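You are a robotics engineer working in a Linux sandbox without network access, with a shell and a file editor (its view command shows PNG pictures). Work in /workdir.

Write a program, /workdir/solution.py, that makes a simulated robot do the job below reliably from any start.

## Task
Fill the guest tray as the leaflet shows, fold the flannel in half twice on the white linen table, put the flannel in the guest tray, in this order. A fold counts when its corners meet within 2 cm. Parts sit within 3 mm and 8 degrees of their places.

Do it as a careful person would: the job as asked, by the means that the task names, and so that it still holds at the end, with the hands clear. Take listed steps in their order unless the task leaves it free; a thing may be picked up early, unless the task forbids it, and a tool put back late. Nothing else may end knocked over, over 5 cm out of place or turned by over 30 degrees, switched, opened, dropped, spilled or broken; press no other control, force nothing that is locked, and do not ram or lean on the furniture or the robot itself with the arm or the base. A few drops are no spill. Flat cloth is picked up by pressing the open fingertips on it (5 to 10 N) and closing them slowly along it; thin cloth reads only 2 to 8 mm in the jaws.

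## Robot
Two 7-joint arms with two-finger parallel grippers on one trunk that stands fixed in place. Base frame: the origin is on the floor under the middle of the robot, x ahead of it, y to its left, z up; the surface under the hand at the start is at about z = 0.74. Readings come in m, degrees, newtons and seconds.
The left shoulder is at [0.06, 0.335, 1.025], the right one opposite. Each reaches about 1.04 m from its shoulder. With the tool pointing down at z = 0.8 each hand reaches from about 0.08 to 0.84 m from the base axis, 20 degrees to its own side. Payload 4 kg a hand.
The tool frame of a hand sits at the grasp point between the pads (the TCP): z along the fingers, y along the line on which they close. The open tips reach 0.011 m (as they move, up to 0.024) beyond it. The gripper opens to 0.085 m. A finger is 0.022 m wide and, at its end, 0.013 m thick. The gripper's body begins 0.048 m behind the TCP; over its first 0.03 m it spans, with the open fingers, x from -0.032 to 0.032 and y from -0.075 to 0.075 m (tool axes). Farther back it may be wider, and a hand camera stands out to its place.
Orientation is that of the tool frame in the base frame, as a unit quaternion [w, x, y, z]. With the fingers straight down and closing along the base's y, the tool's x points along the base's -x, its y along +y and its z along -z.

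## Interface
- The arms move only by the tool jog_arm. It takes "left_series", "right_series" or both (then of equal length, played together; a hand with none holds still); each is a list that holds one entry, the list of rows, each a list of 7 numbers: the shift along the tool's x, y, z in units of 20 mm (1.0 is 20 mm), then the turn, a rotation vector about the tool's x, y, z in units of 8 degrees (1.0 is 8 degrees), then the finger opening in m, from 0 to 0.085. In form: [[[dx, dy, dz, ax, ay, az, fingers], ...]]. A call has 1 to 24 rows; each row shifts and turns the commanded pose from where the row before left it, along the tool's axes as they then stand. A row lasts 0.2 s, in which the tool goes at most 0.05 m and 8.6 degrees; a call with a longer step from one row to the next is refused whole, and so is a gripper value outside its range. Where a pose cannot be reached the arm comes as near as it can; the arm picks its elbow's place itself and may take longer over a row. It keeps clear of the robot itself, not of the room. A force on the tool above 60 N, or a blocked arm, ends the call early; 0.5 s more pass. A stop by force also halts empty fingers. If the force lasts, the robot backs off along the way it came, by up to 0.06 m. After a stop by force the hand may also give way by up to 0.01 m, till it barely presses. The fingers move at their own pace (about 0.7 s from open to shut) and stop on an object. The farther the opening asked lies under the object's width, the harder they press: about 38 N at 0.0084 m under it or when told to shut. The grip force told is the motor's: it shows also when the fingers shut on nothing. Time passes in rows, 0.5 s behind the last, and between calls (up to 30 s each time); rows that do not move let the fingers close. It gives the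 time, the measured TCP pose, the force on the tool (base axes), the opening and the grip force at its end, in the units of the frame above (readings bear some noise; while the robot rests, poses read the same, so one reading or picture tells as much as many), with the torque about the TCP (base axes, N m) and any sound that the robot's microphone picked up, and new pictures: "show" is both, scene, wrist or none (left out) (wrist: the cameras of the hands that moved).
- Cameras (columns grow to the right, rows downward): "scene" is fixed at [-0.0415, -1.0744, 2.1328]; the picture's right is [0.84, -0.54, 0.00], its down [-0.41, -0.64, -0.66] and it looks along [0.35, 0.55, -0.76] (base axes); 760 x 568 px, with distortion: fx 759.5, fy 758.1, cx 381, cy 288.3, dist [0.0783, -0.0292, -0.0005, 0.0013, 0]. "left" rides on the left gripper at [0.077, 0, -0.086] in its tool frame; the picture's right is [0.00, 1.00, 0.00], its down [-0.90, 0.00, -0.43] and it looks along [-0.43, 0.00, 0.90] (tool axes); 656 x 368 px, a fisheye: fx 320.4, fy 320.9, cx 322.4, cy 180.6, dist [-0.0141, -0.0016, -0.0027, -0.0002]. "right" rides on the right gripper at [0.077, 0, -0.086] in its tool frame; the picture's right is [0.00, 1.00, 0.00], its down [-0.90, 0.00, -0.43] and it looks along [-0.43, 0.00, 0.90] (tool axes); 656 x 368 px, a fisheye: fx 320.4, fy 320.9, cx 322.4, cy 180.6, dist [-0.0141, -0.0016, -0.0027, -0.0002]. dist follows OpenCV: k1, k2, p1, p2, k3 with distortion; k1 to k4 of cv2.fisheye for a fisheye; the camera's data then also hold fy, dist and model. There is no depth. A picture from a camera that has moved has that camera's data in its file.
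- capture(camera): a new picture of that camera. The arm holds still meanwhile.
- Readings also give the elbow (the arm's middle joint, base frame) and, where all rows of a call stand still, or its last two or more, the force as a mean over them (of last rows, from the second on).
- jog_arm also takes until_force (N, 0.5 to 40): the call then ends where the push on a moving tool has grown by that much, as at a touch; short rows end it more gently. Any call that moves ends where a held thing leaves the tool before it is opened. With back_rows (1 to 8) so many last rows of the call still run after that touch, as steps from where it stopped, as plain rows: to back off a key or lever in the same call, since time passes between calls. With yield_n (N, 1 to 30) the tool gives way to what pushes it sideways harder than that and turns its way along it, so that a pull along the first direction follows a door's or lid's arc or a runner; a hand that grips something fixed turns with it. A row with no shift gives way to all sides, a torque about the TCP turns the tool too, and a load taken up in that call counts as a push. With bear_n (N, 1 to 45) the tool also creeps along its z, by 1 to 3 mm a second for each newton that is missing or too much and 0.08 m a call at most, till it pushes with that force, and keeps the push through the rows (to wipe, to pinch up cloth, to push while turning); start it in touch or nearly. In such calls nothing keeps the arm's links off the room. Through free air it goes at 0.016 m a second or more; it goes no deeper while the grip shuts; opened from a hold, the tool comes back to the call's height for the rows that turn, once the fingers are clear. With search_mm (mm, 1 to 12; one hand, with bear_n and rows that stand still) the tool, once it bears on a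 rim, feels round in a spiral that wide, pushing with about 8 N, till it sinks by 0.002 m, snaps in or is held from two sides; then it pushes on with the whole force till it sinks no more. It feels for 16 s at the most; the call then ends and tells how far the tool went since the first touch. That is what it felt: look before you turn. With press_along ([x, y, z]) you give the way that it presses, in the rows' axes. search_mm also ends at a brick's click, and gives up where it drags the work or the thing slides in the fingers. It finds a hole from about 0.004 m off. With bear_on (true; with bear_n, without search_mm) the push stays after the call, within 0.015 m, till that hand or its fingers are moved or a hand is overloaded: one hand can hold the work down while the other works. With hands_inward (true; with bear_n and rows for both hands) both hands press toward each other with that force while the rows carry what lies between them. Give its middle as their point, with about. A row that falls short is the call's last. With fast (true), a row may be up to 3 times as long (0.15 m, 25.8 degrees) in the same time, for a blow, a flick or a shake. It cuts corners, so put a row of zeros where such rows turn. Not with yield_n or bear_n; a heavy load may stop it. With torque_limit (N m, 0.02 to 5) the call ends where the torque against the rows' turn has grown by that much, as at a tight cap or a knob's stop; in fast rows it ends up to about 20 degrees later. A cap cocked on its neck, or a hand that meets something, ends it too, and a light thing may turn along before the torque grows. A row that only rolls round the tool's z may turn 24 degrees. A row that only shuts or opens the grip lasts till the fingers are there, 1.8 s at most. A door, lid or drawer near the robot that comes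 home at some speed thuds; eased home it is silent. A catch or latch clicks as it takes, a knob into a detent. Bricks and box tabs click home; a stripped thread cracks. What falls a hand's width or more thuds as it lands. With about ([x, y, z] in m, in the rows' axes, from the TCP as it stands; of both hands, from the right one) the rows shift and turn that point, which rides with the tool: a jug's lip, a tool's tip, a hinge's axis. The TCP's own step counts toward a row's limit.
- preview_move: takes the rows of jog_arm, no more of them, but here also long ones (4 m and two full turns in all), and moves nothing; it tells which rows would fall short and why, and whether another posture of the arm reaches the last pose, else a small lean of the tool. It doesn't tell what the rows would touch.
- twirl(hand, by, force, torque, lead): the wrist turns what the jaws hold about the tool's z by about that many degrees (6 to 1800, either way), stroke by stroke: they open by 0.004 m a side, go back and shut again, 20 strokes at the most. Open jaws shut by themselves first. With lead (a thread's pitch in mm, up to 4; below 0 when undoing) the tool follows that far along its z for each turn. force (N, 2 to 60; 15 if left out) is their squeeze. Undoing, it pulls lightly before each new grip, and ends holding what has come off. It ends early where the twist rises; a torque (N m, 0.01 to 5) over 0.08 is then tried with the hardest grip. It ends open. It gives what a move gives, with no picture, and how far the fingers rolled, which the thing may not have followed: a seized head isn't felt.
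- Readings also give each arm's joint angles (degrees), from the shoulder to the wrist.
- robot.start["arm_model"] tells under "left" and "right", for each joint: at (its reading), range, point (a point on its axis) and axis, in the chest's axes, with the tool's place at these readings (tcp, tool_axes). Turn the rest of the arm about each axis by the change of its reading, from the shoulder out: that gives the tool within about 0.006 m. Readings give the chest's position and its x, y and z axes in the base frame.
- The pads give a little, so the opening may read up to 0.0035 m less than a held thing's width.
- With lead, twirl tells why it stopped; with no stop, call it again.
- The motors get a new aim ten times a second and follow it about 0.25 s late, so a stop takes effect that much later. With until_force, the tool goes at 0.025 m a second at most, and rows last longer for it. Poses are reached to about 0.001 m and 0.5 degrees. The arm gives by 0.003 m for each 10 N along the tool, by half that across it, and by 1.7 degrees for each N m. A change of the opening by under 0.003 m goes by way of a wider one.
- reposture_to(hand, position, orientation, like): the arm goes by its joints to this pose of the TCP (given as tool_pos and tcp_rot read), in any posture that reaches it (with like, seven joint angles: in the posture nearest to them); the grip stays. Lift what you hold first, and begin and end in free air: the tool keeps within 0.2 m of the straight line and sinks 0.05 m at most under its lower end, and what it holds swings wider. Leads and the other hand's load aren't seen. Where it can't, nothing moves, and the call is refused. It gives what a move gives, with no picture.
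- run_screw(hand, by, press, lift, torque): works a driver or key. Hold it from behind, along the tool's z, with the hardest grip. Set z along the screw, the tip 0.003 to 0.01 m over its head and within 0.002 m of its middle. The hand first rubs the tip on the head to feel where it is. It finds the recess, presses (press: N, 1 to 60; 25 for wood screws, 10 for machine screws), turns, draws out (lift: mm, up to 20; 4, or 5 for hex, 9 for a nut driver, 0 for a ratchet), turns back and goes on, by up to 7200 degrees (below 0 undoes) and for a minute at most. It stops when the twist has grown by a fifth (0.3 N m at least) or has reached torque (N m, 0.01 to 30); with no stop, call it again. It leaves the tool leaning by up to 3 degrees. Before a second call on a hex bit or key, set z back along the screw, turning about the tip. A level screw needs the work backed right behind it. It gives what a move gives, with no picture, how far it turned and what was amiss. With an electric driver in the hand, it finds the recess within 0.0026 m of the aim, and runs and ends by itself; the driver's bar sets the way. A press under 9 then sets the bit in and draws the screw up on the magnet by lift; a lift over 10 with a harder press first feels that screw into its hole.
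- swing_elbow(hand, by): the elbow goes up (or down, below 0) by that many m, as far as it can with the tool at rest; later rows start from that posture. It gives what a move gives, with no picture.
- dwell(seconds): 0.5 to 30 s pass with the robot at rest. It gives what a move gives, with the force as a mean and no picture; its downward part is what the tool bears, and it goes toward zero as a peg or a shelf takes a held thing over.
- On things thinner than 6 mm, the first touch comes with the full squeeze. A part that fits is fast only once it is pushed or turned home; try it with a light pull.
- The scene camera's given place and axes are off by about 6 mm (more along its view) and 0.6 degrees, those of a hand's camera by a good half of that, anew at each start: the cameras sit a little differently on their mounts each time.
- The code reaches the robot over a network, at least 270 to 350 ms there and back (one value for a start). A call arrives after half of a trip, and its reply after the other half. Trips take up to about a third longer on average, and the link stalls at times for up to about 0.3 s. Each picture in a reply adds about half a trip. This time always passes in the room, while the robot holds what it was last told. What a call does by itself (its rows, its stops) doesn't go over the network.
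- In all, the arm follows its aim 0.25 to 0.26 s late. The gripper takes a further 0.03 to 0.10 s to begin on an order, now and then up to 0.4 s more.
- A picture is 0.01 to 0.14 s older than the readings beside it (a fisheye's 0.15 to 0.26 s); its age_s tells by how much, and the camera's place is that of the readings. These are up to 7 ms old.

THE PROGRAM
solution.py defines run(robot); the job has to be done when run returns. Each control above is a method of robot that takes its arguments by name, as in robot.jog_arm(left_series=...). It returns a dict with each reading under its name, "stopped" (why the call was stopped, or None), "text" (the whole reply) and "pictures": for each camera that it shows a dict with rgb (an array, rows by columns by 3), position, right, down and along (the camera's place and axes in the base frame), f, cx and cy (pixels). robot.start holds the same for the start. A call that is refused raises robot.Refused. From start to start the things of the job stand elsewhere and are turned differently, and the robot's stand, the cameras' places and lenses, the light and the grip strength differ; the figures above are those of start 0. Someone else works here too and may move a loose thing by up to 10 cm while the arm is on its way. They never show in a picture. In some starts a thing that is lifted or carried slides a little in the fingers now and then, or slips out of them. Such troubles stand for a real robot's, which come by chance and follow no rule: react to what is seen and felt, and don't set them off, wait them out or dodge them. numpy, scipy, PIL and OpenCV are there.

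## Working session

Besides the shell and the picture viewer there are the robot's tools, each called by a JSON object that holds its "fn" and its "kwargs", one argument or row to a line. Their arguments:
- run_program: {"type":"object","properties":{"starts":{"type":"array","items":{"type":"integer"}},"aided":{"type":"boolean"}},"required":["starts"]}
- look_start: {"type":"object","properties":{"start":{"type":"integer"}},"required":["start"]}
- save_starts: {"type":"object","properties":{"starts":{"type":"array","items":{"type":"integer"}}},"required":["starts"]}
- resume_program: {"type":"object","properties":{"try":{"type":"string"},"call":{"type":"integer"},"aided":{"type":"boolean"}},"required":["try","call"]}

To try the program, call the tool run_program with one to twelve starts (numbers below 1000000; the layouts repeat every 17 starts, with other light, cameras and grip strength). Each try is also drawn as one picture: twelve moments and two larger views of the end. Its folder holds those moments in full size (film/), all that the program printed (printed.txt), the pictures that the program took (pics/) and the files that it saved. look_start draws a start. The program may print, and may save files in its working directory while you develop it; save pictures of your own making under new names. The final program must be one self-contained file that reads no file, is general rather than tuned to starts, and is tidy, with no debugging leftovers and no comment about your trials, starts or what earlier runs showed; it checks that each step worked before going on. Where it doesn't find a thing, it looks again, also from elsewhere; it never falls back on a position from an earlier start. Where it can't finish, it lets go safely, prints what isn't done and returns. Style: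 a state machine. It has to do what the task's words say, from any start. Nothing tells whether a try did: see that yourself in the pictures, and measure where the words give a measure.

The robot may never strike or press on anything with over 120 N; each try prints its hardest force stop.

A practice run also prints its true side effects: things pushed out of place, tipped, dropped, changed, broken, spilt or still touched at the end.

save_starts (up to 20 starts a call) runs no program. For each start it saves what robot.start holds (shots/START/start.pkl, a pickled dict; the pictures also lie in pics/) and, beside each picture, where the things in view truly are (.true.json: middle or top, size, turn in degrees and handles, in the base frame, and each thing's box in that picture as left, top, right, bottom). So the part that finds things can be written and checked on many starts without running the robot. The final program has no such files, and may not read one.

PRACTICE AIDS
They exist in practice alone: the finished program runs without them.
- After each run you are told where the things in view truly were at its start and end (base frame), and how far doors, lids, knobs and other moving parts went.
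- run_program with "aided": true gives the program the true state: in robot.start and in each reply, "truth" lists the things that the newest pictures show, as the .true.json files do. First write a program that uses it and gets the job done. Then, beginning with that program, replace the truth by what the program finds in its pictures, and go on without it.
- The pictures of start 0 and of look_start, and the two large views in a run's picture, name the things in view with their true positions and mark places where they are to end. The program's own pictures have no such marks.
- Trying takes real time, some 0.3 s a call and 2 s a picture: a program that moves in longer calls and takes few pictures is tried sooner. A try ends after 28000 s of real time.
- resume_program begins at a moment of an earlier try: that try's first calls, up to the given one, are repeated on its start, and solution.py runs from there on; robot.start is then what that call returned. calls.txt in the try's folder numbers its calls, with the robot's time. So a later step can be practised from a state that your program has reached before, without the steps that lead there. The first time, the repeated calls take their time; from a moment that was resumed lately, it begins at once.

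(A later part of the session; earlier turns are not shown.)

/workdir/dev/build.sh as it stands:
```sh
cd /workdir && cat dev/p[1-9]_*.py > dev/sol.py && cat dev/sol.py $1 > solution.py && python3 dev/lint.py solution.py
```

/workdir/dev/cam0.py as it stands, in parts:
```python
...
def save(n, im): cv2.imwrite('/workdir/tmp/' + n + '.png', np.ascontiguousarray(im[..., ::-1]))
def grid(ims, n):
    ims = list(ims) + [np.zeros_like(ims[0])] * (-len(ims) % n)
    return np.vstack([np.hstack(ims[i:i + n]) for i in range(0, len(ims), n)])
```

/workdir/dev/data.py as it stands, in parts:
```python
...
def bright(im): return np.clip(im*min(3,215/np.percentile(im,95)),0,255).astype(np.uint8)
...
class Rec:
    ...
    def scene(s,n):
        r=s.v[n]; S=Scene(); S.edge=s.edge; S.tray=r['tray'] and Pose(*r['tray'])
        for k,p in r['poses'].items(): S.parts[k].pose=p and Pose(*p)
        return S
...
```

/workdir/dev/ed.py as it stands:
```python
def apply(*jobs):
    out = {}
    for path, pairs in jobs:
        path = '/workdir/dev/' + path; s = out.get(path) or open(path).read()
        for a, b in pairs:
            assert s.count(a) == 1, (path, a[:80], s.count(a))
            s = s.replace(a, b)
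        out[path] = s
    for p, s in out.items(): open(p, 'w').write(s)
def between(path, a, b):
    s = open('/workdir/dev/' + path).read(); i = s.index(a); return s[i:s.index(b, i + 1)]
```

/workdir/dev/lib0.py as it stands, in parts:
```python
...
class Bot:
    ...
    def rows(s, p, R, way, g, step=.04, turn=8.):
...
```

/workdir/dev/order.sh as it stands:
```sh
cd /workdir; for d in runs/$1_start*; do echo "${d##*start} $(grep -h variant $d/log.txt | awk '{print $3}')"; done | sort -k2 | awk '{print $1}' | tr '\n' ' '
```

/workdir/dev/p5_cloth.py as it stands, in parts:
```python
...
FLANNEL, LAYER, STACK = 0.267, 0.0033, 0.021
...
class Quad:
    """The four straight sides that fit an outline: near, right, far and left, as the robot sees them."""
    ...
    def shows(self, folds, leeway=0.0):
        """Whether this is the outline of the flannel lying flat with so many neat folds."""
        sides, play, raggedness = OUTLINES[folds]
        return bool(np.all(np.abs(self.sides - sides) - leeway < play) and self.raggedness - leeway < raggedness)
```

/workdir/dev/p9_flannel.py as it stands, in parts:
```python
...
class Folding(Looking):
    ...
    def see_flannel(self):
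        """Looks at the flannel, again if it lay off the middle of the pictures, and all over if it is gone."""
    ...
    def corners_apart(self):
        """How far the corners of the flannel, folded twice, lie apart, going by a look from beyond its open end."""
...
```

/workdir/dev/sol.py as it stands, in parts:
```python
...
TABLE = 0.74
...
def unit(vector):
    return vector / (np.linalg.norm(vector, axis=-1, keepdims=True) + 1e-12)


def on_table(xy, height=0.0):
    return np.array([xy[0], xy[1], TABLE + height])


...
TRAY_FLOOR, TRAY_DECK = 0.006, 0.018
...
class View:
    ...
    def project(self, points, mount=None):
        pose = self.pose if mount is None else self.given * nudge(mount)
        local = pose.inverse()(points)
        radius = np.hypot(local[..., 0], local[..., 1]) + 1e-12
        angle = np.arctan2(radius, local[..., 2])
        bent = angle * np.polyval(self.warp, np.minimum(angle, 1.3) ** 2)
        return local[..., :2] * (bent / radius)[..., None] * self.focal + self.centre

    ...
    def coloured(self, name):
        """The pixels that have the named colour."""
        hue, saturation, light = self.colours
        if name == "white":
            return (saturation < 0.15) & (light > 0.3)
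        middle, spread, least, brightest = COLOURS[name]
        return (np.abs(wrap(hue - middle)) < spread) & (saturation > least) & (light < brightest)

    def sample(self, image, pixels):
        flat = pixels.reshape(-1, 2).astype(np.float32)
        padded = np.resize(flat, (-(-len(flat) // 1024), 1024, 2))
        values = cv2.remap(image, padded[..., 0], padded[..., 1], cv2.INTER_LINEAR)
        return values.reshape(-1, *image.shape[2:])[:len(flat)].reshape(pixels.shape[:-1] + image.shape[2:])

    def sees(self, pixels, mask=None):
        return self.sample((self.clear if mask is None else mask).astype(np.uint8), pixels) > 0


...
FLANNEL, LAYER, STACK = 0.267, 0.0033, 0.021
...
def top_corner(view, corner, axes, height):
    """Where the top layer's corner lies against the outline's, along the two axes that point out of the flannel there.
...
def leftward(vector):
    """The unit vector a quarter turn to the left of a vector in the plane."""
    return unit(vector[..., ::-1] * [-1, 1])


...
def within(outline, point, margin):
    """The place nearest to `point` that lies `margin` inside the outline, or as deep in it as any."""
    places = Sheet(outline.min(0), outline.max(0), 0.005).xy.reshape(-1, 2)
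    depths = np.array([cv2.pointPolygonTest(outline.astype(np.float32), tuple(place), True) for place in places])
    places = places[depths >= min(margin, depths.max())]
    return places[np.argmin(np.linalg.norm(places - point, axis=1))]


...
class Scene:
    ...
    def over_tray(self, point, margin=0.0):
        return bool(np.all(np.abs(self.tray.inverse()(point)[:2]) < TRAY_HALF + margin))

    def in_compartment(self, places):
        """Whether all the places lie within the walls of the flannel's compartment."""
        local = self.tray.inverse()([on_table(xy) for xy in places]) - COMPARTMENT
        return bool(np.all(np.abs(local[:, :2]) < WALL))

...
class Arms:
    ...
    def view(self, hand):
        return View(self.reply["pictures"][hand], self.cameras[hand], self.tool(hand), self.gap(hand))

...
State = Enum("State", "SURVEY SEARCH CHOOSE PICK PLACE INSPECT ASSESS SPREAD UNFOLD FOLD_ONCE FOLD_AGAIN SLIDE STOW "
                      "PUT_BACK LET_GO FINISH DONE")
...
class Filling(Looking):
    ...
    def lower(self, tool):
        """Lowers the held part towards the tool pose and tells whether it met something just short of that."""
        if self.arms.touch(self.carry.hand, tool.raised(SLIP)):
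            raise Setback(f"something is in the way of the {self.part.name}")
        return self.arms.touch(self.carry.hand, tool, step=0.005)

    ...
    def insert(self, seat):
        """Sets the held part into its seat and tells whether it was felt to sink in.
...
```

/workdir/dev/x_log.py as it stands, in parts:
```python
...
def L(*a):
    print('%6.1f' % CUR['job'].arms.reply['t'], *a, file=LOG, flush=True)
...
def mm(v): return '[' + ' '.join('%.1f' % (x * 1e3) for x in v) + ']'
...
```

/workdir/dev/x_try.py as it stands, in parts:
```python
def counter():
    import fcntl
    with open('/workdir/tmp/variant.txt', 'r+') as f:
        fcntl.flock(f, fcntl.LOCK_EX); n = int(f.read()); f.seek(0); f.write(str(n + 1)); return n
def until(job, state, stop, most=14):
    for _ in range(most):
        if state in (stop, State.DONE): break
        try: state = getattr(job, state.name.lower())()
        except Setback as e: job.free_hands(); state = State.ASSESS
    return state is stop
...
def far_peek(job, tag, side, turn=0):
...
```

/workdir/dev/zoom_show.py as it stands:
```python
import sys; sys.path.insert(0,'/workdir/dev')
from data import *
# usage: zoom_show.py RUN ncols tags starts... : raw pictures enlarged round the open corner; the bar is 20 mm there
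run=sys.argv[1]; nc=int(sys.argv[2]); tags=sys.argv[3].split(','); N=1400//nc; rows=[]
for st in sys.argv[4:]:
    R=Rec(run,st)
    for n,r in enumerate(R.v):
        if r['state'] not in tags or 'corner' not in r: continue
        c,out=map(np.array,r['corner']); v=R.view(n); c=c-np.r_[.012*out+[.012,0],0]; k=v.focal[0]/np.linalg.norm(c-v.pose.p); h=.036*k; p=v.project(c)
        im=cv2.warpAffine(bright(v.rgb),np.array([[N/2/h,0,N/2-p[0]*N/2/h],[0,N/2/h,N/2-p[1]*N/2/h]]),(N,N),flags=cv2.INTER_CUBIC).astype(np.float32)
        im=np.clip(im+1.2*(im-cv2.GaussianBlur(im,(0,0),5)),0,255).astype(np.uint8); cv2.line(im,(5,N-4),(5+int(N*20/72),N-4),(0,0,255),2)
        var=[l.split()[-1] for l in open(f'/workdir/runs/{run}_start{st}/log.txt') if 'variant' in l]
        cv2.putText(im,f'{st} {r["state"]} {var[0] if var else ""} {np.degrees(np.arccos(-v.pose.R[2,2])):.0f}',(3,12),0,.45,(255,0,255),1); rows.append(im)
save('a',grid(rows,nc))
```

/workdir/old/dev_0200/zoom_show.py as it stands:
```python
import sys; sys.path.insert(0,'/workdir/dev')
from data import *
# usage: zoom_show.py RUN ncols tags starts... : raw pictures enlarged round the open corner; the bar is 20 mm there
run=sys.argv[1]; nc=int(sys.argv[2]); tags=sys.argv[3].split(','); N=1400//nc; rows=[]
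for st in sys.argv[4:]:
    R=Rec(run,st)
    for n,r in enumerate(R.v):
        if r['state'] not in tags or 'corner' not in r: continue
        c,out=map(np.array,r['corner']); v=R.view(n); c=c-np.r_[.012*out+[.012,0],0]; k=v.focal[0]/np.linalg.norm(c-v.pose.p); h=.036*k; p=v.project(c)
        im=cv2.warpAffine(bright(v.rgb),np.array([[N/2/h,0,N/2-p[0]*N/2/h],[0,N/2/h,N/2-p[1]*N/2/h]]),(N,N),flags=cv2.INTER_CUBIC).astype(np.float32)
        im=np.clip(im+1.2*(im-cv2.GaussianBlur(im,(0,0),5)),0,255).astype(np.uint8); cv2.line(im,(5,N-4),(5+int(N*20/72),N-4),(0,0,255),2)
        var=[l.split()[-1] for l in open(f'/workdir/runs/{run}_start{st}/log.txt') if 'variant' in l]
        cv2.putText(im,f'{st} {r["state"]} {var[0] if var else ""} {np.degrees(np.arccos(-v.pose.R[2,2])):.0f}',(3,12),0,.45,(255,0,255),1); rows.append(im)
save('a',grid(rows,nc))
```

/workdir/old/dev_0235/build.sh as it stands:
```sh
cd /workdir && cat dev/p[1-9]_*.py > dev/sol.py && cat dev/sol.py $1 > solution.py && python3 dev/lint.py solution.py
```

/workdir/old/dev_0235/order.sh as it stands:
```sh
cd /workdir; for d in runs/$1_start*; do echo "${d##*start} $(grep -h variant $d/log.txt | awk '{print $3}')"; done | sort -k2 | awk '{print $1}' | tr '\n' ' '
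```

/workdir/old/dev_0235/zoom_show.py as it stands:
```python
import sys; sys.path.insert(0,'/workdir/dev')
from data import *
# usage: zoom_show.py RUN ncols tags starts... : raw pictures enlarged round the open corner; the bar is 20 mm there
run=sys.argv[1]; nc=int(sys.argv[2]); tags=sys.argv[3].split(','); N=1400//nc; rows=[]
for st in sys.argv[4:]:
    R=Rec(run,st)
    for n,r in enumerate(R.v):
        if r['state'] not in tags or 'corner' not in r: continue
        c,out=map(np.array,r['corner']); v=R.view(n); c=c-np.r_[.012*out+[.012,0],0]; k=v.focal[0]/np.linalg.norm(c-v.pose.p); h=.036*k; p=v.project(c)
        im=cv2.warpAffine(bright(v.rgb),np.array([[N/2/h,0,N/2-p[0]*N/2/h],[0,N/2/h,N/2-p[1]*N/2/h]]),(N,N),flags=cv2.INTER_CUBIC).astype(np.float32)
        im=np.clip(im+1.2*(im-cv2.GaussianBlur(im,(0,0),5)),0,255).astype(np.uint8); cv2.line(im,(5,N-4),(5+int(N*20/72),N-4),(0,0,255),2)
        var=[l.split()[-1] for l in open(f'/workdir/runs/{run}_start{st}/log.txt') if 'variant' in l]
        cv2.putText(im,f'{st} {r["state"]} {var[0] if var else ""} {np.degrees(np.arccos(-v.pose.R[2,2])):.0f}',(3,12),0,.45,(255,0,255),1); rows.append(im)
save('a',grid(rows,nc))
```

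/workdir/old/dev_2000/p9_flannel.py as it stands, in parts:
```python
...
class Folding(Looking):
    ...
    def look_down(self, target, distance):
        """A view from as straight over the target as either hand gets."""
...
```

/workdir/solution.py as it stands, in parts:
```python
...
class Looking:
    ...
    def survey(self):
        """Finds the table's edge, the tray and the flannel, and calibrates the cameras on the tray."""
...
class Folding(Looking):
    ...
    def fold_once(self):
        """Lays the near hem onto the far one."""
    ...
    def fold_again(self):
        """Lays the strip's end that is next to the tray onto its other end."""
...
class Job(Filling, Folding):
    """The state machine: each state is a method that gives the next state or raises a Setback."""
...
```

View /workdir/tmp/a.png

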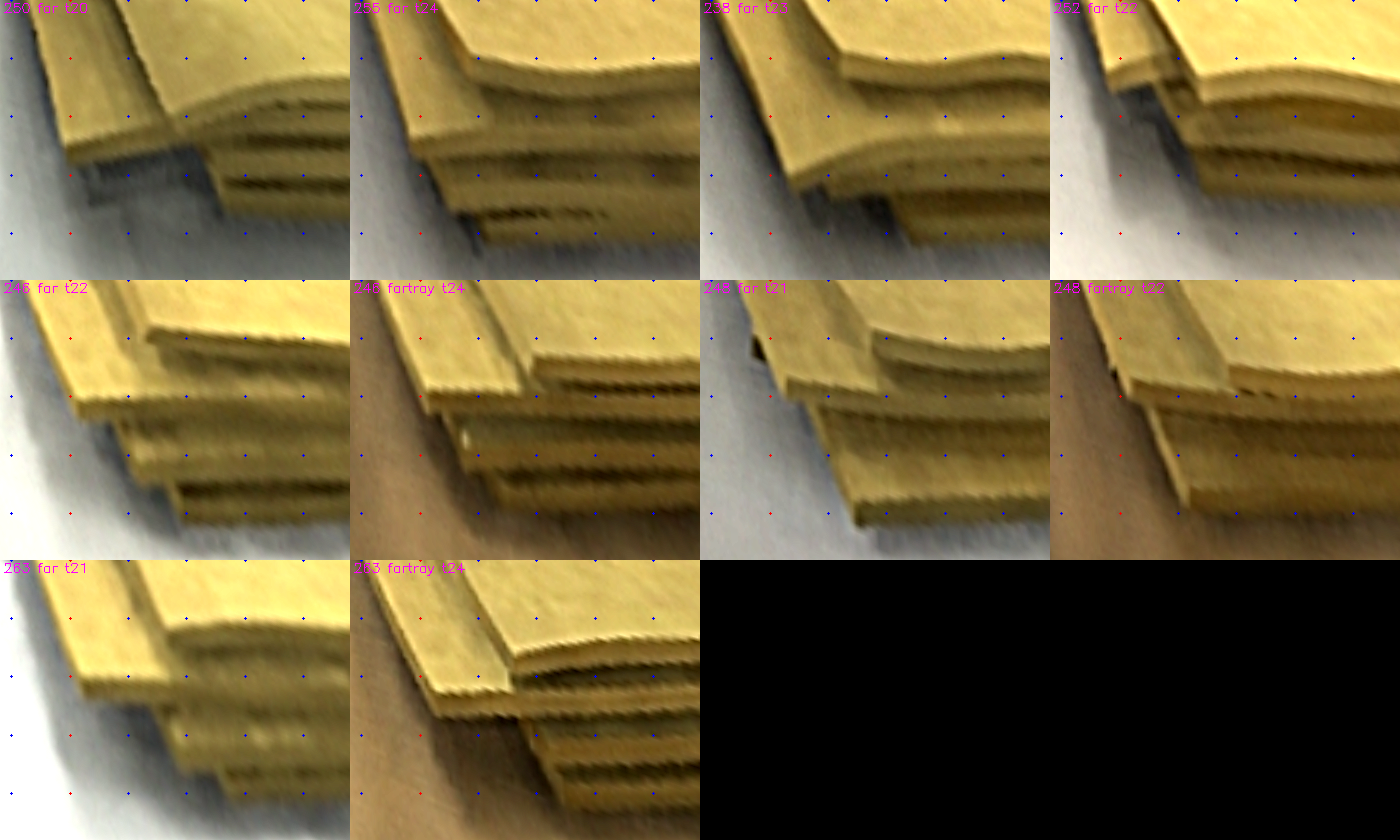

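```bash
cd /workdir; f=$(ls -d runs/057_start* | head -1); sed -n '/def shortfall/,/^    def fold_again/p' $f/solution.py; sed -n '/^def dev_run/,$p' $f/solution.py; for d in runs/057_start*; do echo $d $(grep -E 'variant|short|quad [12]| pinch' $d/log.txt | tail -n +3 | cut -c8-75 | grep -A4 'quad 1' | head -5); done | cut -c1-330
```

```text
    def shortfall(self, hand, ahead):
        """How much farther the hand has to take what it is laying down, going by where the crease is seen to lie."""
        view, depth = self.arms.view(hand), DEPTHS[self.folds]
        span = self.scene.find_flannel([view], 2 * LAYER) and span_beside(
            self.scene.flannel, self.fingertips(hand)[:2], ahead, heading(facing_of(view.tool))[:2])
        if abs(span - depth) > 0.025:
            raise Setback("the flannel has not folded over as it should")
        return 2 * (span - depth)

    def fold_once(self):
        """Lays the near hem onto the far one."""
        near_left, near_right, far_right, far_left = self.quad.corners
        price, ways, _ = self.plan_hem({"left": near_left, "right": near_right}, HEM)
        if not np.isfinite(price) or abs(self.quad.centre[1] - self.work_site()) > 0.06 or abs(self.quad.yaw) > 15:
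            return State.SPREAD
        self.pinch(ways, HEM.force)
        (near, width), ahead = self.held_hem(), leftward(far_right - far_left)
        way = (far_left + far_right - near_left - near_right) / 2 - (2 * HEM.bite - 0.008) * ahead
        self.carry_hem([(near + share * way, height) for share, height in
                        ((0.08, 0.036), (0.25, 0.07), (0.5, 0.085), (0.75, 0.072), (0.9, 0.044))], width, azimuth(ahead), step=0.02)
        self.carry_hem([(near + way, 0.016)], width, azimuth(ahead), step=0.01, look=True)
        left, right = (self.shortfall(hand, ahead) for hand in ("left", "right"))
        far, inward = near + way + (left + right) / 2 * ahead, azimuth(ahead) + np.degrees((right - left) / width)
        self.carry_hem([(far, 0.016)], width, inward, step=0.01)
        self.folds = 1
        self.drop_hem(far, width, inward)
        return State.ASSESS

    def strip_ends(self):
        """The middles of the outline's side next to the tray and of the opposite one."""
        corners = self.quad.corners
        return sorted((corners[[0, 3]].mean(0), corners[[1, 2]].mean(0)), key=lambda end: abs(end[1] - self.scene.tray.p[1]))

    def plan_fold(self, start, end):
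        """The price, hand and ways for laying the strip's end at `start` onto that at `end`."""
        clutter, towards, options = self.scene.clutter(), azimuth(end - start), []
        for hand, tilt in product(SIDE, (0, 15)):
            ways = [pinching(END, start, towards, away(towards), tilt)]
            ways += [drawing(way, end + [SKEW, 0], towards, away(towards), tilt) for way in (ONTO_END, OFF_END)]
            options.append((tilt / 15 + way_price(hand, ways[0], clutter) + way_price(hand, ways[2], clutter), hand, ways))
        return min(options, key=first_of)

    def fold_again(self):
def shortfall(self, hand, ahead):
    st = CUR['state']; CUR['state'] = 'down%d' % (self.folds + 1)
    try: r = _shortfall(self, hand, ahead); L('  short', hand, '%.1f' % (r * 1e3)); return r
    finally: CUR['state'] = st
Job.shortfall = shortfall
_drop = Job.drop_hem
def drop_hem(self, *a):
    if CUR['state'] == 'fold_once':
        snap(self, 'again1', *SIDE); CUR['state'] = 'fold_once'
    _drop(self, *a)
Job.drop_hem = drop_hem
_move = Arms.move
def move(self, ways, **k):
    _move(self, ways, **k); j = CUR['job']
    if CUR.get('state') == 'fold_again' and k.get('step') == .01 and all(len(w) == 1 for w in ways.values()): snap(j, 'down2', *ways); CUR['state'] = 'fold_again'
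Arms.move = move
def smooth(job, kind):
    crease, ends = job.strip_ends(); out = unit(ends - crease); far = leftward(out) * np.sign(leftward(out)[0]); t = azimuth(out); hand = 'left'
    at = lambda v, h, u=-.024: (leaning(ends + u * out + v * far, h, t, 0, away(t), 0), .012)
    job.approach({hand: [at(-.02 if kind == 'pat' else -.045, 0)]})
    if kind == 'pat':
        L('  pat', mm([job.press_on(hand, at(-.02, 0)[0])])); job.arms.move({hand: [job.arms.tool(hand)]}, still=3)
    else:
        job.arms.move({hand: [at(-.045, .018), at(-.03, .0155), at(.075, .0155)]}, step=.01)
    job.arms.move({hand: [job.arms.tool(hand).raised(.06)]})
def dev_run(job):
    n = counter(); L('variant', 'P%d' % (n % 2)); job.survey()
    if n % 2:
        _plan = job.plan_fold; job.plan_fold = lambda a, b: _plan(a + [.015, 0], b + [.015, 0])
    if not until(job, State.ASSESS, State.FOLD_ONCE, 8): return
    job.fold_once(); job.assess(); side = np.sign(job.quad.centre[1] - job.scene.tray.p[1])
    if job.quad.sides[1::2].max() > .16: return
    job.fold_again(); state = job.assess(); corner_peek(job, 'table', side)
    if job.quad.sides.max() > .175: return
    smooth(job, 'pat'); corner_peek(job, 'pat', side)
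    smooth(job, 'skim'); state = job.assess(); corner_peek(job, 'skim', side)
    if state is State.UNFOLD: return
    until(job, state, State.INSPECT, 7); corner_peek(job, 'tray', side); job.park('left'); job.park('right')
def dev_run(job):
    n = counter(); L('variant', 'P%d' % (n % 2)); job.survey()
    if n % 2:
        _plan = job.plan_fold; job.plan_fold = lambda a, b: _plan(a + [.015, 0], b + [.015, 0])
    if not until(job, State.ASSESS, State.FOLD_ONCE, 8): return
    job.fold_once(); job.assess(); side = np.sign(job.quad.centre[1] - job.scene.tray.p[1])
    if job.quad.sides[1::2].max() > .16: return
    job.fold_again(); state = job.assess(); corner_peek(job, 'table', side)
    if job.quad.sides.max() > .175: return
    smooth(job, 'pat'); corner_peek(job, 'pat', side)
    smooth(job, 'skim'); state = job.assess(); corner_peek(job, 'skim', side)
    if state is State.UNFOLD: return
    until(job, state, State.INSPECT, 7); corner_peek(job, 'tray', side); job.park('left'); job.park('right')
runs/057_start119 quad 1 [613.1 295.3] [265.6 133.9 263.2 134.2] yaw 0.5 blunt 0 rag pinch left gap 10.0 tip [614.3 215.6 744.0] short left -0.2 quad 2 [615.4 374.9] [134.7 138.0 150.6 136.0] yaw -1.6 blunt 0 ra quad 2 [722.3 365.2] [134.8 137.7 150.4 135.3] yaw -11.2 blunt 0 r
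runs/057_start123 quad 1 [689.0 202.1] [264.5 133.7 265.2 131.2] yaw -3.8 blunt 0 ra pinch left gap 9.6 tip [700.0 121.3 744.0] short left -0.2 quad 2 [696.2 274.6] [134.3 134.0 149.7 139.0] yaw -2.9 blunt 0 ra quad 2 [804.3 258.2] [132.9 135.1 153.4 137.6] yaw -13.6 blunt 0 r
runs/057_start124 quad 1 [650.2 238.4] [268.7 138.0 260.7 124.3] yaw 1.9 blunt 0 rag pinch left gap 8.8 tip [656.3 157.8 746.7] short left -26.6 quad 2 [641.9 294.3] [141.8 136.5 144.7 135.1] yaw -4.1 blunt 0 ra quad 2 [748.3 277.5] [140.8 136.8 145.6 136.1] yaw -14.2 blunt 0 r
runs/057_start127 quad 1 [588.8 203.9] [264.0 132.6 262.9 131.1] yaw 6.1 blunt 0 rag pinch left gap 8.9 tip [613.1 125.5 743.8] short left -6.7 quad 2 [583.7 268.7] [133.9 134.1 146.6 135.4] yaw 5.9 blunt 0 rag quad 2 [695.1 272.3] [132.2 135.4 148.4 134.5] yaw -3.7 blunt 0 ra
runs/057_start129 quad 1 [633.4 261.5] [264.6 131.9 263.7 129.1] yaw -1.3 blunt 0 ra pinch left gap 8.1 tip [634.6 181.1 746.9] short left -18.3 quad 2 [639.4 307.7] [132.7 138.6 147.5 131.6] yaw -1.5 blunt 0 ra quad 2 [750.5 307.3] [132.4 138.9 148.8 132.9] yaw -7.6 blunt 0 ra
runs/057_start130 quad 1 [644.4 187.6] [266.6 136.4 255.3 124.9] yaw -7.9 blunt 0 ra pinch left gap 9.2 tip [646.1 110.5 744.3] short left -16.5 quad 2 [656.9 253.0] [141.4 143.8 143.1 144.3] yaw -15.1 blunt 0 r quad 2 [761.5 211.6] [139.3 144.3 146.8 144.8] yaw -25.1 blunt 0 r
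runs/057_start131 quad 1 [600.2 270.7] [264.7 135.3 260.4 132.4] yaw 0.9 blunt 0 rag pinch left gap 9.2 tip [616.2 191.6 744.5] short left -3.0 quad 2 [603.4 339.9] [137.6 137.2 147.0 137.9] yaw -4.8 blunt 0 ra quad 2 [714.5 327.9] [136.8 138.2 149.1 137.7] yaw -11.7 blunt 0 r
runs/057_start133 quad 1 [599.6 245.5] [264.5 131.7 264.5 134.3] yaw 3.5 blunt 0 rag pinch left gap 15.3 tip [606.5 167.5 742.9] short left -8.6 quad 2 [597.3 305.7] [135.5 141.3 147.3 133.5] yaw 3.6 blunt 0 rag quad 2 [705.2 310.5] [133.9 140.9 148.6 134.3] yaw -6.5 blunt 0 ra
runs/057_start136 quad 1 [616.4 297.7] [262.6 133.5 268.6 133.6] yaw -3.1 blunt 0 ra pinch left gap 8.0 tip [612.3 217.0 745.6] short left -17.0 quad 2 [630.4 367.9] [134.8 139.5 149.6 134.7] yaw -1.1 blunt 0 ra quad 2 [738.2 364.8] [135.5 140.1 150.0 135.1] yaw -10.4 blunt 0 r
runs/057_start140 quad 1 [696.7 190.8] [268.7 134.8 260.9 131.3] yaw 6.4 blunt 0 rag pinch left gap 18.0 tip [707.9 111.2 743.0] short left -12.2 quad 2 [697.9 258.1] [132.9 139.9 149.3 132.9] yaw 7.4 blunt 0 rag quad 2 [806.1 271.7] [131.5 139.0 150.7 132.9] yaw -1.9 blunt 0 ra
runs/057_start141 quad 1 [655.1 256.4] [264.5 137.2 262.3 125.9] yaw -1.1 blunt 0 ra pinch left gap 8.6 tip [670.1 176.6 744.1] short left -3.8 quad 2 [660.8 336.4] [137.3 133.7 152.8 137.4] yaw -5.5 blunt 0 ra quad 2 [765.7 319.5] [137.5 137.1 153.1 134.4] yaw -20.3 blunt 0 r
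runs/057_start144 quad 1 [580.0 207.9] [258.8 130.6 266.4 132.4] yaw -1.8 blunt 0 ra pinch left gap 9.0 tip [593.9 130.0 744.0] short left 1.2 quad 2 [587.6 280.2] [135.2 136.2 145.7 137.6] yaw 2.2 blunt 0 rag quad 2 [699.1 278.0] [132.1 135.4 148.1 138.6] yaw -4.5 blunt 0 ra
```

```bash
cd /workdir/dev && python3 zoom_show.py 062 6 table,tray $(sh order.sh 062 2>/dev/null || (cd ..; sh dev/order.sh 062))
```

```text
(no output)
```

View /workdir/tmp/a.png

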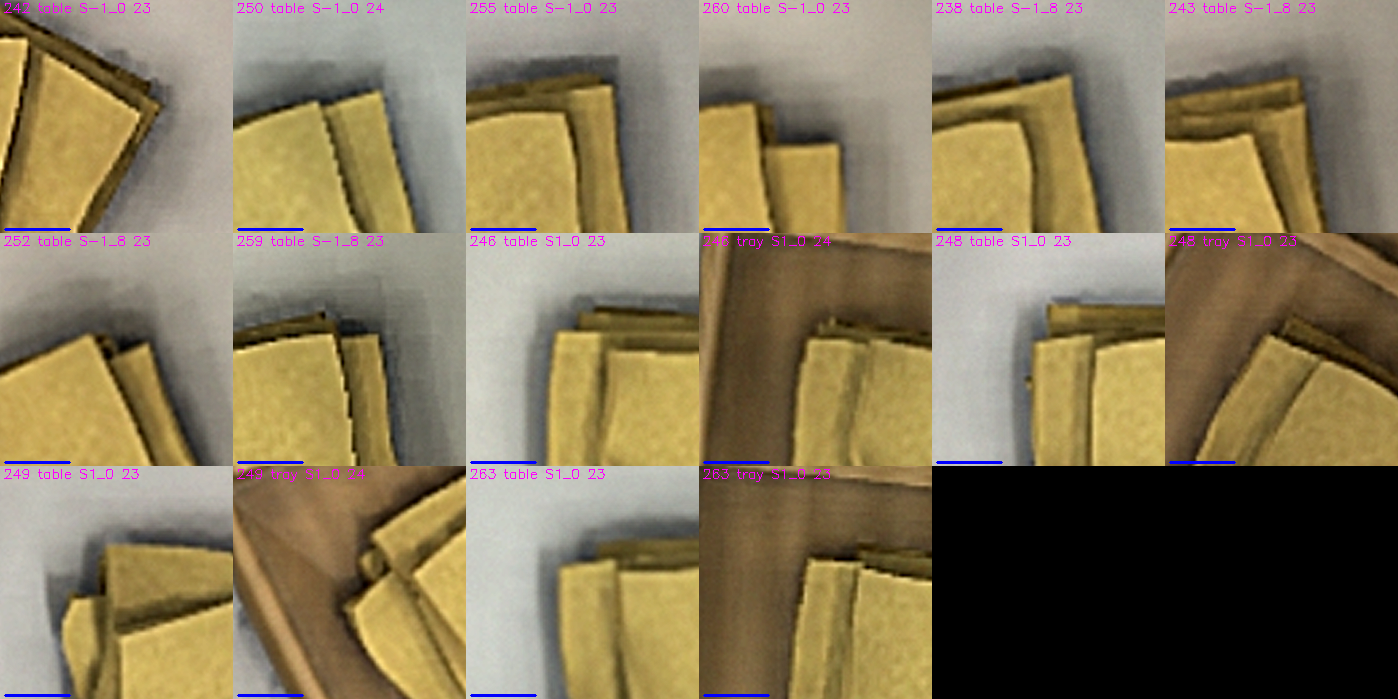

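```bash
cd /workdir/dev && cat fold1_show.py | head -20; python3 fold1_show.py 062 8 $(cd ..; sh dev/order.sh 062)
```

```text
import sys; sys.path.insert(0,'/workdir/dev')
from data import *
# usage: fold1_show.py RUN ncols starts... : strip after fold 1 with the flat outline before it; outer end to the left
N=360; H=.17; rows=[]; run=sys.argv[1]; nc=int(sys.argv[2])
for st in sys.argv[3:]:
    R=Rec(run,st); flat=None
    for n,r in enumerate(R.v):
        if r['state']!='assess' or r['hand']!='left' or r['folds']==2 or n+1>=len(R.v): continue
        S=R.scene(n); vs=[R.view(n),R.view(n+1)]
        if not S.find_flannel(vs,LAYER*(1+r['folds'])): continue
        if r['folds']==0: flat=S.flannel; continue
        if flat is None: continue
        if n+2<len(R.v) and R.v[n+2]['state']=='assess' and R.v[n+2]['folds']==1: continue
        t=S.flannel.mean(0); side=np.sign(t[1]-r['tray'][0][1]); M=N*6//10
        A,B=np.meshgrid((M/2-np.arange(M))*2*H/N,(N/2-np.arange(N))*2*H/N,indexing='ij'); P=np.dstack([t[0]+A,t[1]+side*B,np.full_like(A,TABLE+.0066)])
        v=max(vs,key=lambda v:v.sees(v.project(P)).mean()); im=v.sample(bright(v.rgb),v.project(P))
        im=im.astype(np.float32); im=np.clip(im+1.5*(im-cv2.GaussianBlur(im,(0,0),3)),0,255).astype(np.uint8)
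        for p in flat[::4]: cv2.circle(im,(int(N/2-side*(p[1]-t[1])/2/H*N),int(M/2-(p[0]-t[0])/2/H*N)),1,(255,0,0),-1)
        cv2.line(im,(5,M-4),(5+int(.01/H*N),M-4),(0,0,255),2)
        cv2.putText(im,f'{st} {"L" if side>0 else "R"}',(3,12),0,.45,(255,0,255),1); rows.append(im); flat=None
```

View /workdir/tmp/a.png

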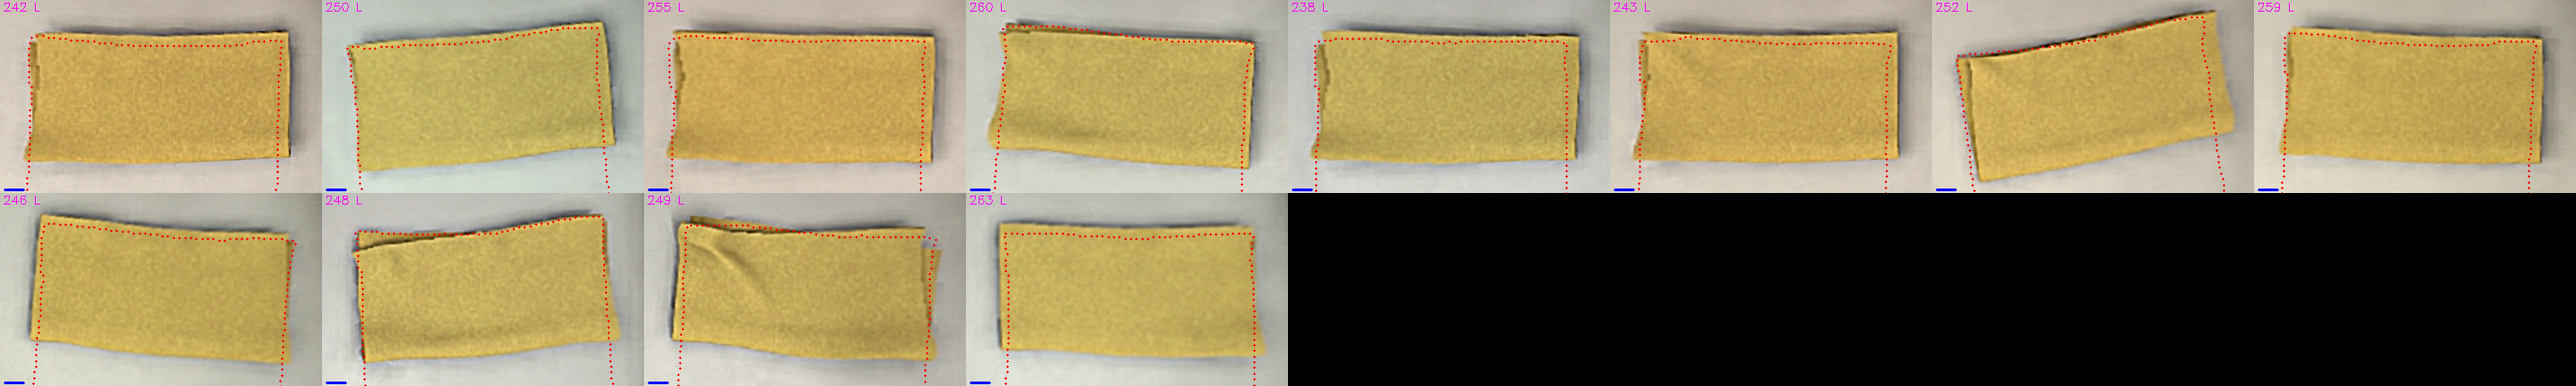

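```bash
cd /workdir/dev && python3 zoom_show.py 062 8 out1,in1 $(cd ..; sh dev/order.sh 062)
```

```text
(no output)
```

View /workdir/tmp/a.png

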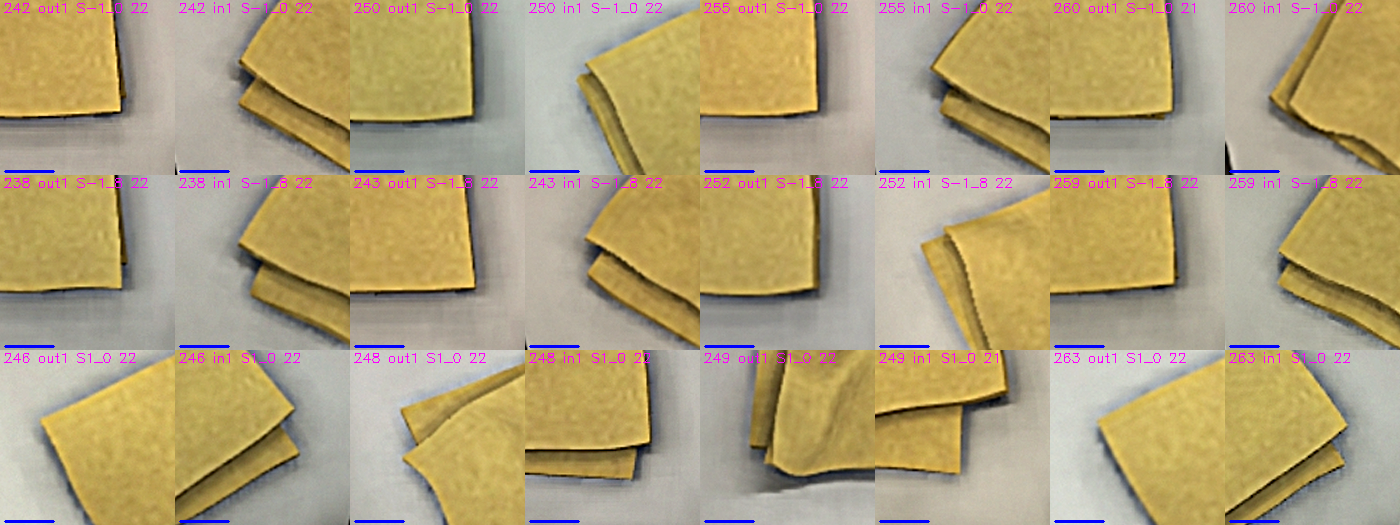

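```bash
cd /workdir && cat > tmp/e.py <<'E'
import sys; sys.path.insert(0,'dev')
from ed import *
apply(('p5_cloth.py', [
(between('p5_cloth.py','def top_corner(','def leftward('), '''def layer_steps(view, corner, axes, height):
    """By how much lower layers stand out beyond the top one's corner, along the two axes that point out of the flannel there.

    Each side of the top layer, which lies at `height`, is the first shadow line that is met from within.
    """
    ticks, top, steps = np.arange(-0.055, 0.015, 0.0005), np.array([-0.03, -0.03]), np.zeros(2)
    places = corner + ticks[:, None, None] * axes[0] + ticks[:, None] * axes[1]
    light, _, yellowish = cv2.split(view.sample(view.tones, view.project(np.insert(places, 2, TABLE + height, axis=2))))
    shade, tint = np.log(light + yellowish / 3 + 0.03), yellowish / (light + 0.1)
    cloth = tint > 0.6 * np.median(tint[:40, :40])
    for axis in (1, 0, 1, 0):
        beside = ticks - top[1 - axis]
        lines = cv2.GaussianBlur(np.moveaxis(shade, axis, 1), (0, 0), 1.0, sigmaY=3.0)
        slopes = np.abs(np.gradient(lines[np.abs(beside + 0.01) < 0.006], axis=1))
        peaks = (slopes > 0.015) & (slopes >= np.roll(slopes, -1, axis=1)) & (ticks > -0.045) | (ticks > 0.01)
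        top[axis] = np.median(ticks[np.argmax(peaks, axis=1)])
        rims = ticks[0] + 0.0005 * np.sum(np.moveaxis(cloth, axis, 1)[beside > -0.02], axis=1)
        steps[axis] = max(0.0, np.sort(rims)[-8] - top[axis])
    return steps


''')]))
E
python3 tmp/e.py; sh dev/build.sh; cat > dev/t_steps.py <<'E'
import sys; sys.path.insert(0,'/workdir/dev')
from data import *
# usage: t_steps.py RUN ncols tags starts...
run=sys.argv[1]; nc=int(sys.argv[2]); tags=sys.argv[3].split(','); N=1400//nc; rows=[]
import sol
for st in sys.argv[4:]:
    R=Rec(run,st)
    for n,r in enumerate(R.v):
        if r['state'] not in tags or 'corner' not in r: continue
        c,out=map(np.array,r['corner']); far=np.array([out[1],-out[0]]); far*=np.sign(far[0]); v=R.view(n); h=c[2]-TABLE-.007+(STACK if r['folds']==2 else STACK/2)
        got={}
        def tr(f,e,a):
            if e=='return' and f.f_code.co_name=='layer_steps': got.update(f.f_locals)
        sys.setprofile(tr); s=layer_steps(v,c[:2],(out,far),h); sys.setprofile(None)
        im=v.sample(bright(v.rgb),v.project(np.insert(got['places'],2,TABLE+h,axis=2))).astype(np.float32); im=np.clip(im+1.2*(im-cv2.GaussianBlur(im,(0,0),5)),0,255).astype(np.uint8)
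        im=cv2.resize(im,(N,N),interpolation=cv2.INTER_CUBIC); px=lambda q:(int((q[1]+.055)/.07*N),int((q[0]+.055)/.07*N))
        cv2.rectangle(im,px(got['top']),px(got['top']+s),(255,0,0),1)
        cv2.putText(im,f'{st} {r["state"][:5]} {s[0]*1e3:.0f},{s[1]*1e3:.0f}={np.hypot(*s)*1e3:.0f}',(3,12),0,.42,(0,0,255),1); rows.append(im)
save('a',grid(rows,nc))
E
python3 dev/t_steps.py 062 8 out1,in1,table,tray $(sh dev/order.sh 062)
```

```text
UNDEFINED top_corner 1663
```

View /workdir/tmp/a.png

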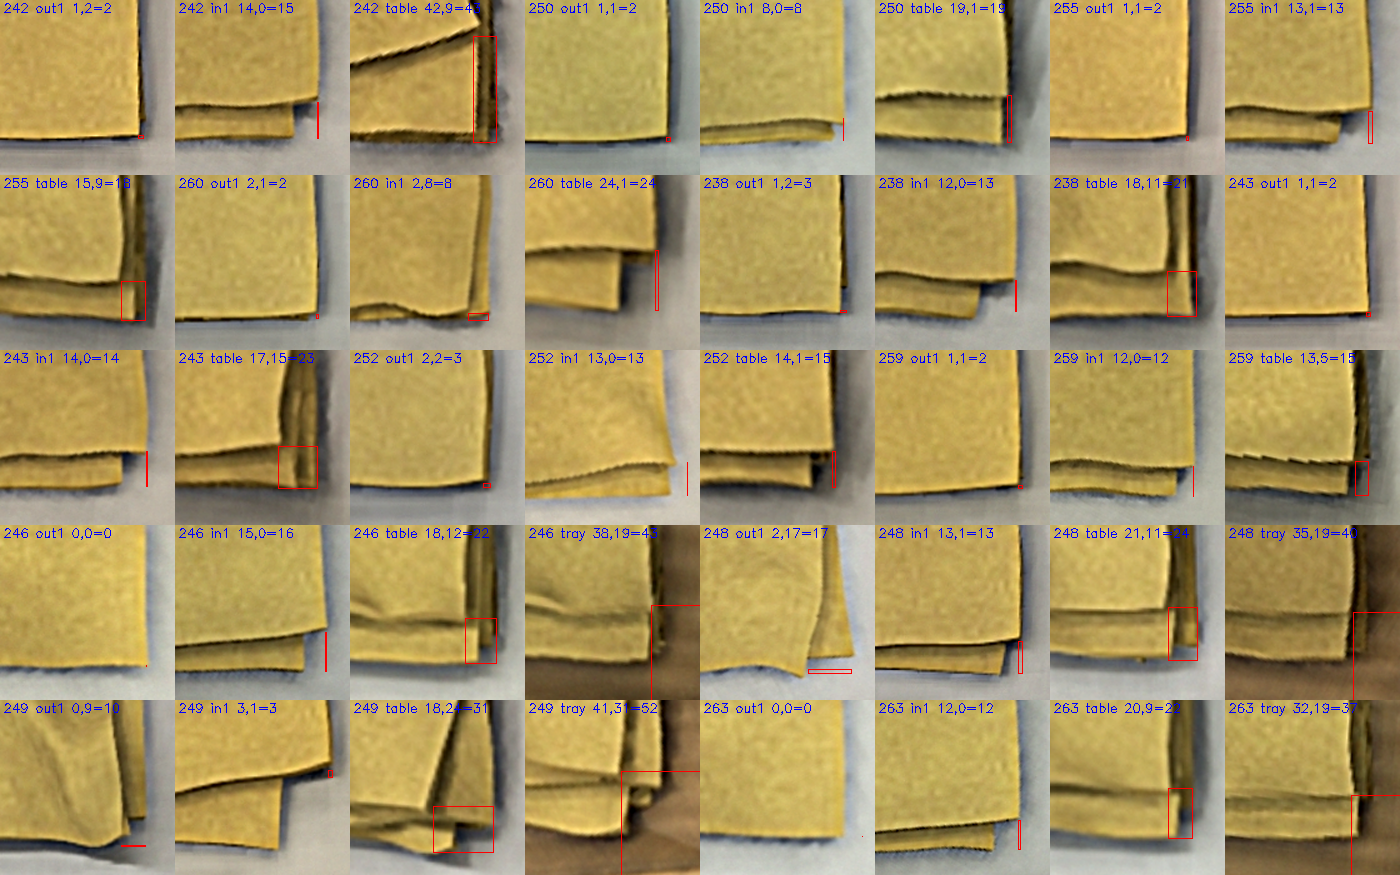

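```bash
cd /workdir && cat > tmp/e.py <<'E'
import sys; sys.path.insert(0,'dev')
from ed import *
apply(('p5_cloth.py', [
(between('p5_cloth.py','def layer_steps(','def leftward('), '''def layer_steps(view, corner, axes, height):
    """By how much lower layers stand out beyond the top one's corner, along the two axes that point out of the flannel there.

    Each side of the top layer, which lies at `height`, is the first shadow line that is met from within.
    """
    ticks, top, steps = np.arange(-0.055, 0.015, 0.0005), np.array([-0.03, -0.03]), np.zeros(2)
    places = corner + ticks[:, None, None] * axes[0] + ticks[:, None] * axes[1]
    pixels = view.project(np.insert(places, 2, TABLE + height, axis=2))
    shade, cloth = np.log(view.sample(view.tones, pixels) @ (1, 0, 0.3) + 0.03), view.sees(pixels, view.coloured("yellow"))
    for axis in (1, 0, 1, 0):
        beside = ticks - top[1 - axis]
        lines = cv2.GaussianBlur(np.moveaxis(shade, axis, 1), (0, 0), 1.0, sigmaY=3.0)
        slopes = np.abs(np.gradient(lines[np.abs(beside + 0.01) < 0.006], axis=1))
        peaks = (slopes > 0.015) & (slopes >= np.roll(slopes, -1, axis=1)) & (ticks > -0.045) | (ticks > 0.01)
        top[axis] = np.median(ticks[np.argmax(peaks, axis=1)])
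        rims = np.max(np.where(np.moveaxis(cloth, axis, 1)[beside > -0.028], ticks, top[axis]), axis=1)
        steps[axis] = np.sort(rims)[-8] - top[axis]
    return steps


'''),
('''((0.137, 0.136, 0.142, 0.136), 0.012, 0.011)]''','''((0.136, 0.135, 0.141, 0.135), (0.011, 0.008, 0.008, 0.008), 0.011)]'''),
('FLANNEL, LAYER, STACK = 0.267, 0.0033, 0.021','FLANNEL, LAYER, STACK = 0.267, 0.0033, 0.022'),
]),
('p9_flannel.py', [
(between('p9_flannel.py','    def corners_apart(','        if self.folds == 1:\n            return State.FOLD_AGAIN'), '''    def corners_apart(self, side):
        """How far the corners that are to meet on the left (1) or right (-1) lie apart, going by a look from beyond them."""
        corners, floor = self.quad.corners, TRAY_FLOOR * self.scene.over_tray(on_table(self.quad.centre))
        corner, out = corners[3 if side > 0 else 2], side * unit(corners[3] - corners[2])
        far, height = -side * leftward(out), floor + STACK * self.folds / 2
        view, = self.look_down(on_table(corner - 0.02 * (out + far), height), 0.26, -16 * out - 13 * far)
        return np.linalg.norm(np.maximum(layer_steps(view, corner, (out, far), height) - 0.0025, 0.0))

    def neat(self, leeway):
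        """Whether the folds are good; the outline tells of the layers that are hidden."""
        sides = (1, -1) if self.folds == 1 else (self.side,)
        return self.quad.shows(self.folds, 2 * leeway) and all(self.corners_apart(side) < MEETING + leeway for side in sides)

    def assess(self):
        """Picks the step that the flannel's shape and place call for."""
        self.see_flannel()
        self.quad = Quad(self.scene.flannel)
        if self.quad.shows(0):
            self.folds = 0
            return State.FOLD_ONCE
        if not self.folds:
            return State.SPREAD
        inside = self.folds == 2 and self.scene.in_compartment(self.scene.flannel)
        if not self.neat(0.0012 * inside + 0.0004 * self.refolds):
            return State.UNFOLD
'''),
('''SHEAR = {1: 0.006, -1: -0.015}
SHORT = {1: 0.0, -1: 0.0}''','''SHEAR = {1: 0.008, -1: -0.017}
SHORT = {1: 0.006, -1: 0.013}
MEETING = 0.018'''),
('HEM_LOSS = 0.062','HEM_LOSS = 0.065'),
]))
apply(('x_log.py', [('''def run(robot):''','''_steps = layer_steps
def layer_steps(view, corner, axes, height):
    r = _steps(view, corner, axes, height); j = CUR['job']; REC[-1]['corner'] = (on_table(corner, height - STACK * j.folds / 2 + .007), axes[0])
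    REC[-1]['state'] = ('in1', 'out1')[int(axes[0][1] * j.side > 0)] if j.folds == 1 else 'tray' if j.scene.over_tray(on_table(j.quad.centre)) else 'table'
    L('  steps', REC[-1]['state'], mm(r), '%.1f' % (1e3 * np.linalg.norm(np.maximum(r - .0025, 0)))); return r
def run(robot):'''),
("        if name == 'assess' and self.folds == 2:\n            inside = self.scene.over_tray(on_table(q.centre)); REC[-1]['target'] = on_table(q.centre, .012 + .006 * inside); REC[-1]['state'] = 'tray' if inside else r.name.lower()\n", "")]))
E
python3 tmp/e.py; sh dev/build.sh; python3 dev/t_steps.py 062 8 out1,in1,table,tray 246 248 249 263 242 238
```

```text
(no output)
```

View /workdir/tmp/a.png

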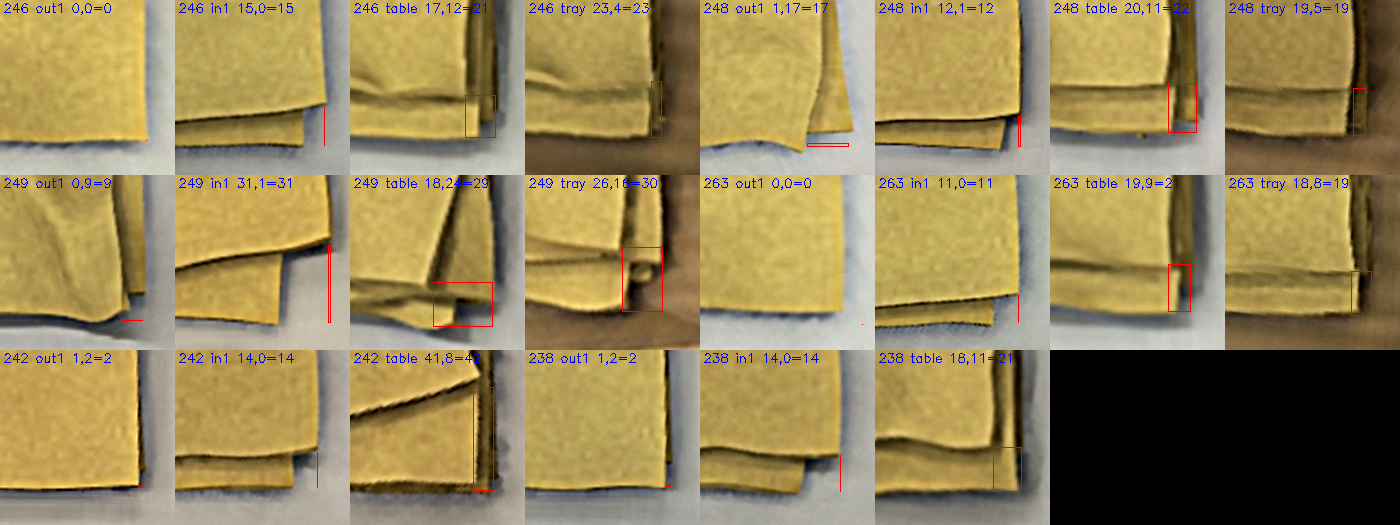

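```bash
cd /workdir && cat > tmp/exp.py <<'E'
_site = Job.work_site
Job.side_of_tray = lambda self: CUR['side']
Job.work_site = lambda self: _site(self) + .06 * (CUR['side'] < 0)
def dev_run(job):
    n = counter(); side = CUR['side'] = [-1, 1][n % 2]; L('variant', 'S%d' % side)
    job.survey()
    if not until(job, State.ASSESS, State.FOLD_ONCE, 8): return
    job.fold_once(); s = job.assess()
    if not job.quad.shows(1): job.corners_apart(1); job.corners_apart(-1)
    job.fold_again(); s = job.assess()
    if not job.quad.shows(2): job.corners_apart(side)
    far_peek(job, 'far', side, 25)
    job.refolds = 30
    if side > 0 and until(job, s if s is not State.UNFOLD else State.ASSESS, State.INSPECT, 8): far_peek(job, 'fartray', side, 25)
E
echo 0 > tmp/variant.txt && sh dev/build.sh "dev/x_log.py dev/x_try.py tmp/exp.py" && python3 dev/lint.py solution.py; python3 -c "print([n for n in range(264,330) if n%17 in (0,4,5,8,10,11,12,14)])"
```

```text
[265, 266, 267, 269, 272, 276, 277, 280, 282, 283, 284, 286, 289, 293, 294, 297, 299, 300, 301, 303, 306, 310, 311, 314, 316, 317, 318, 320, 323, 327, 328]
```

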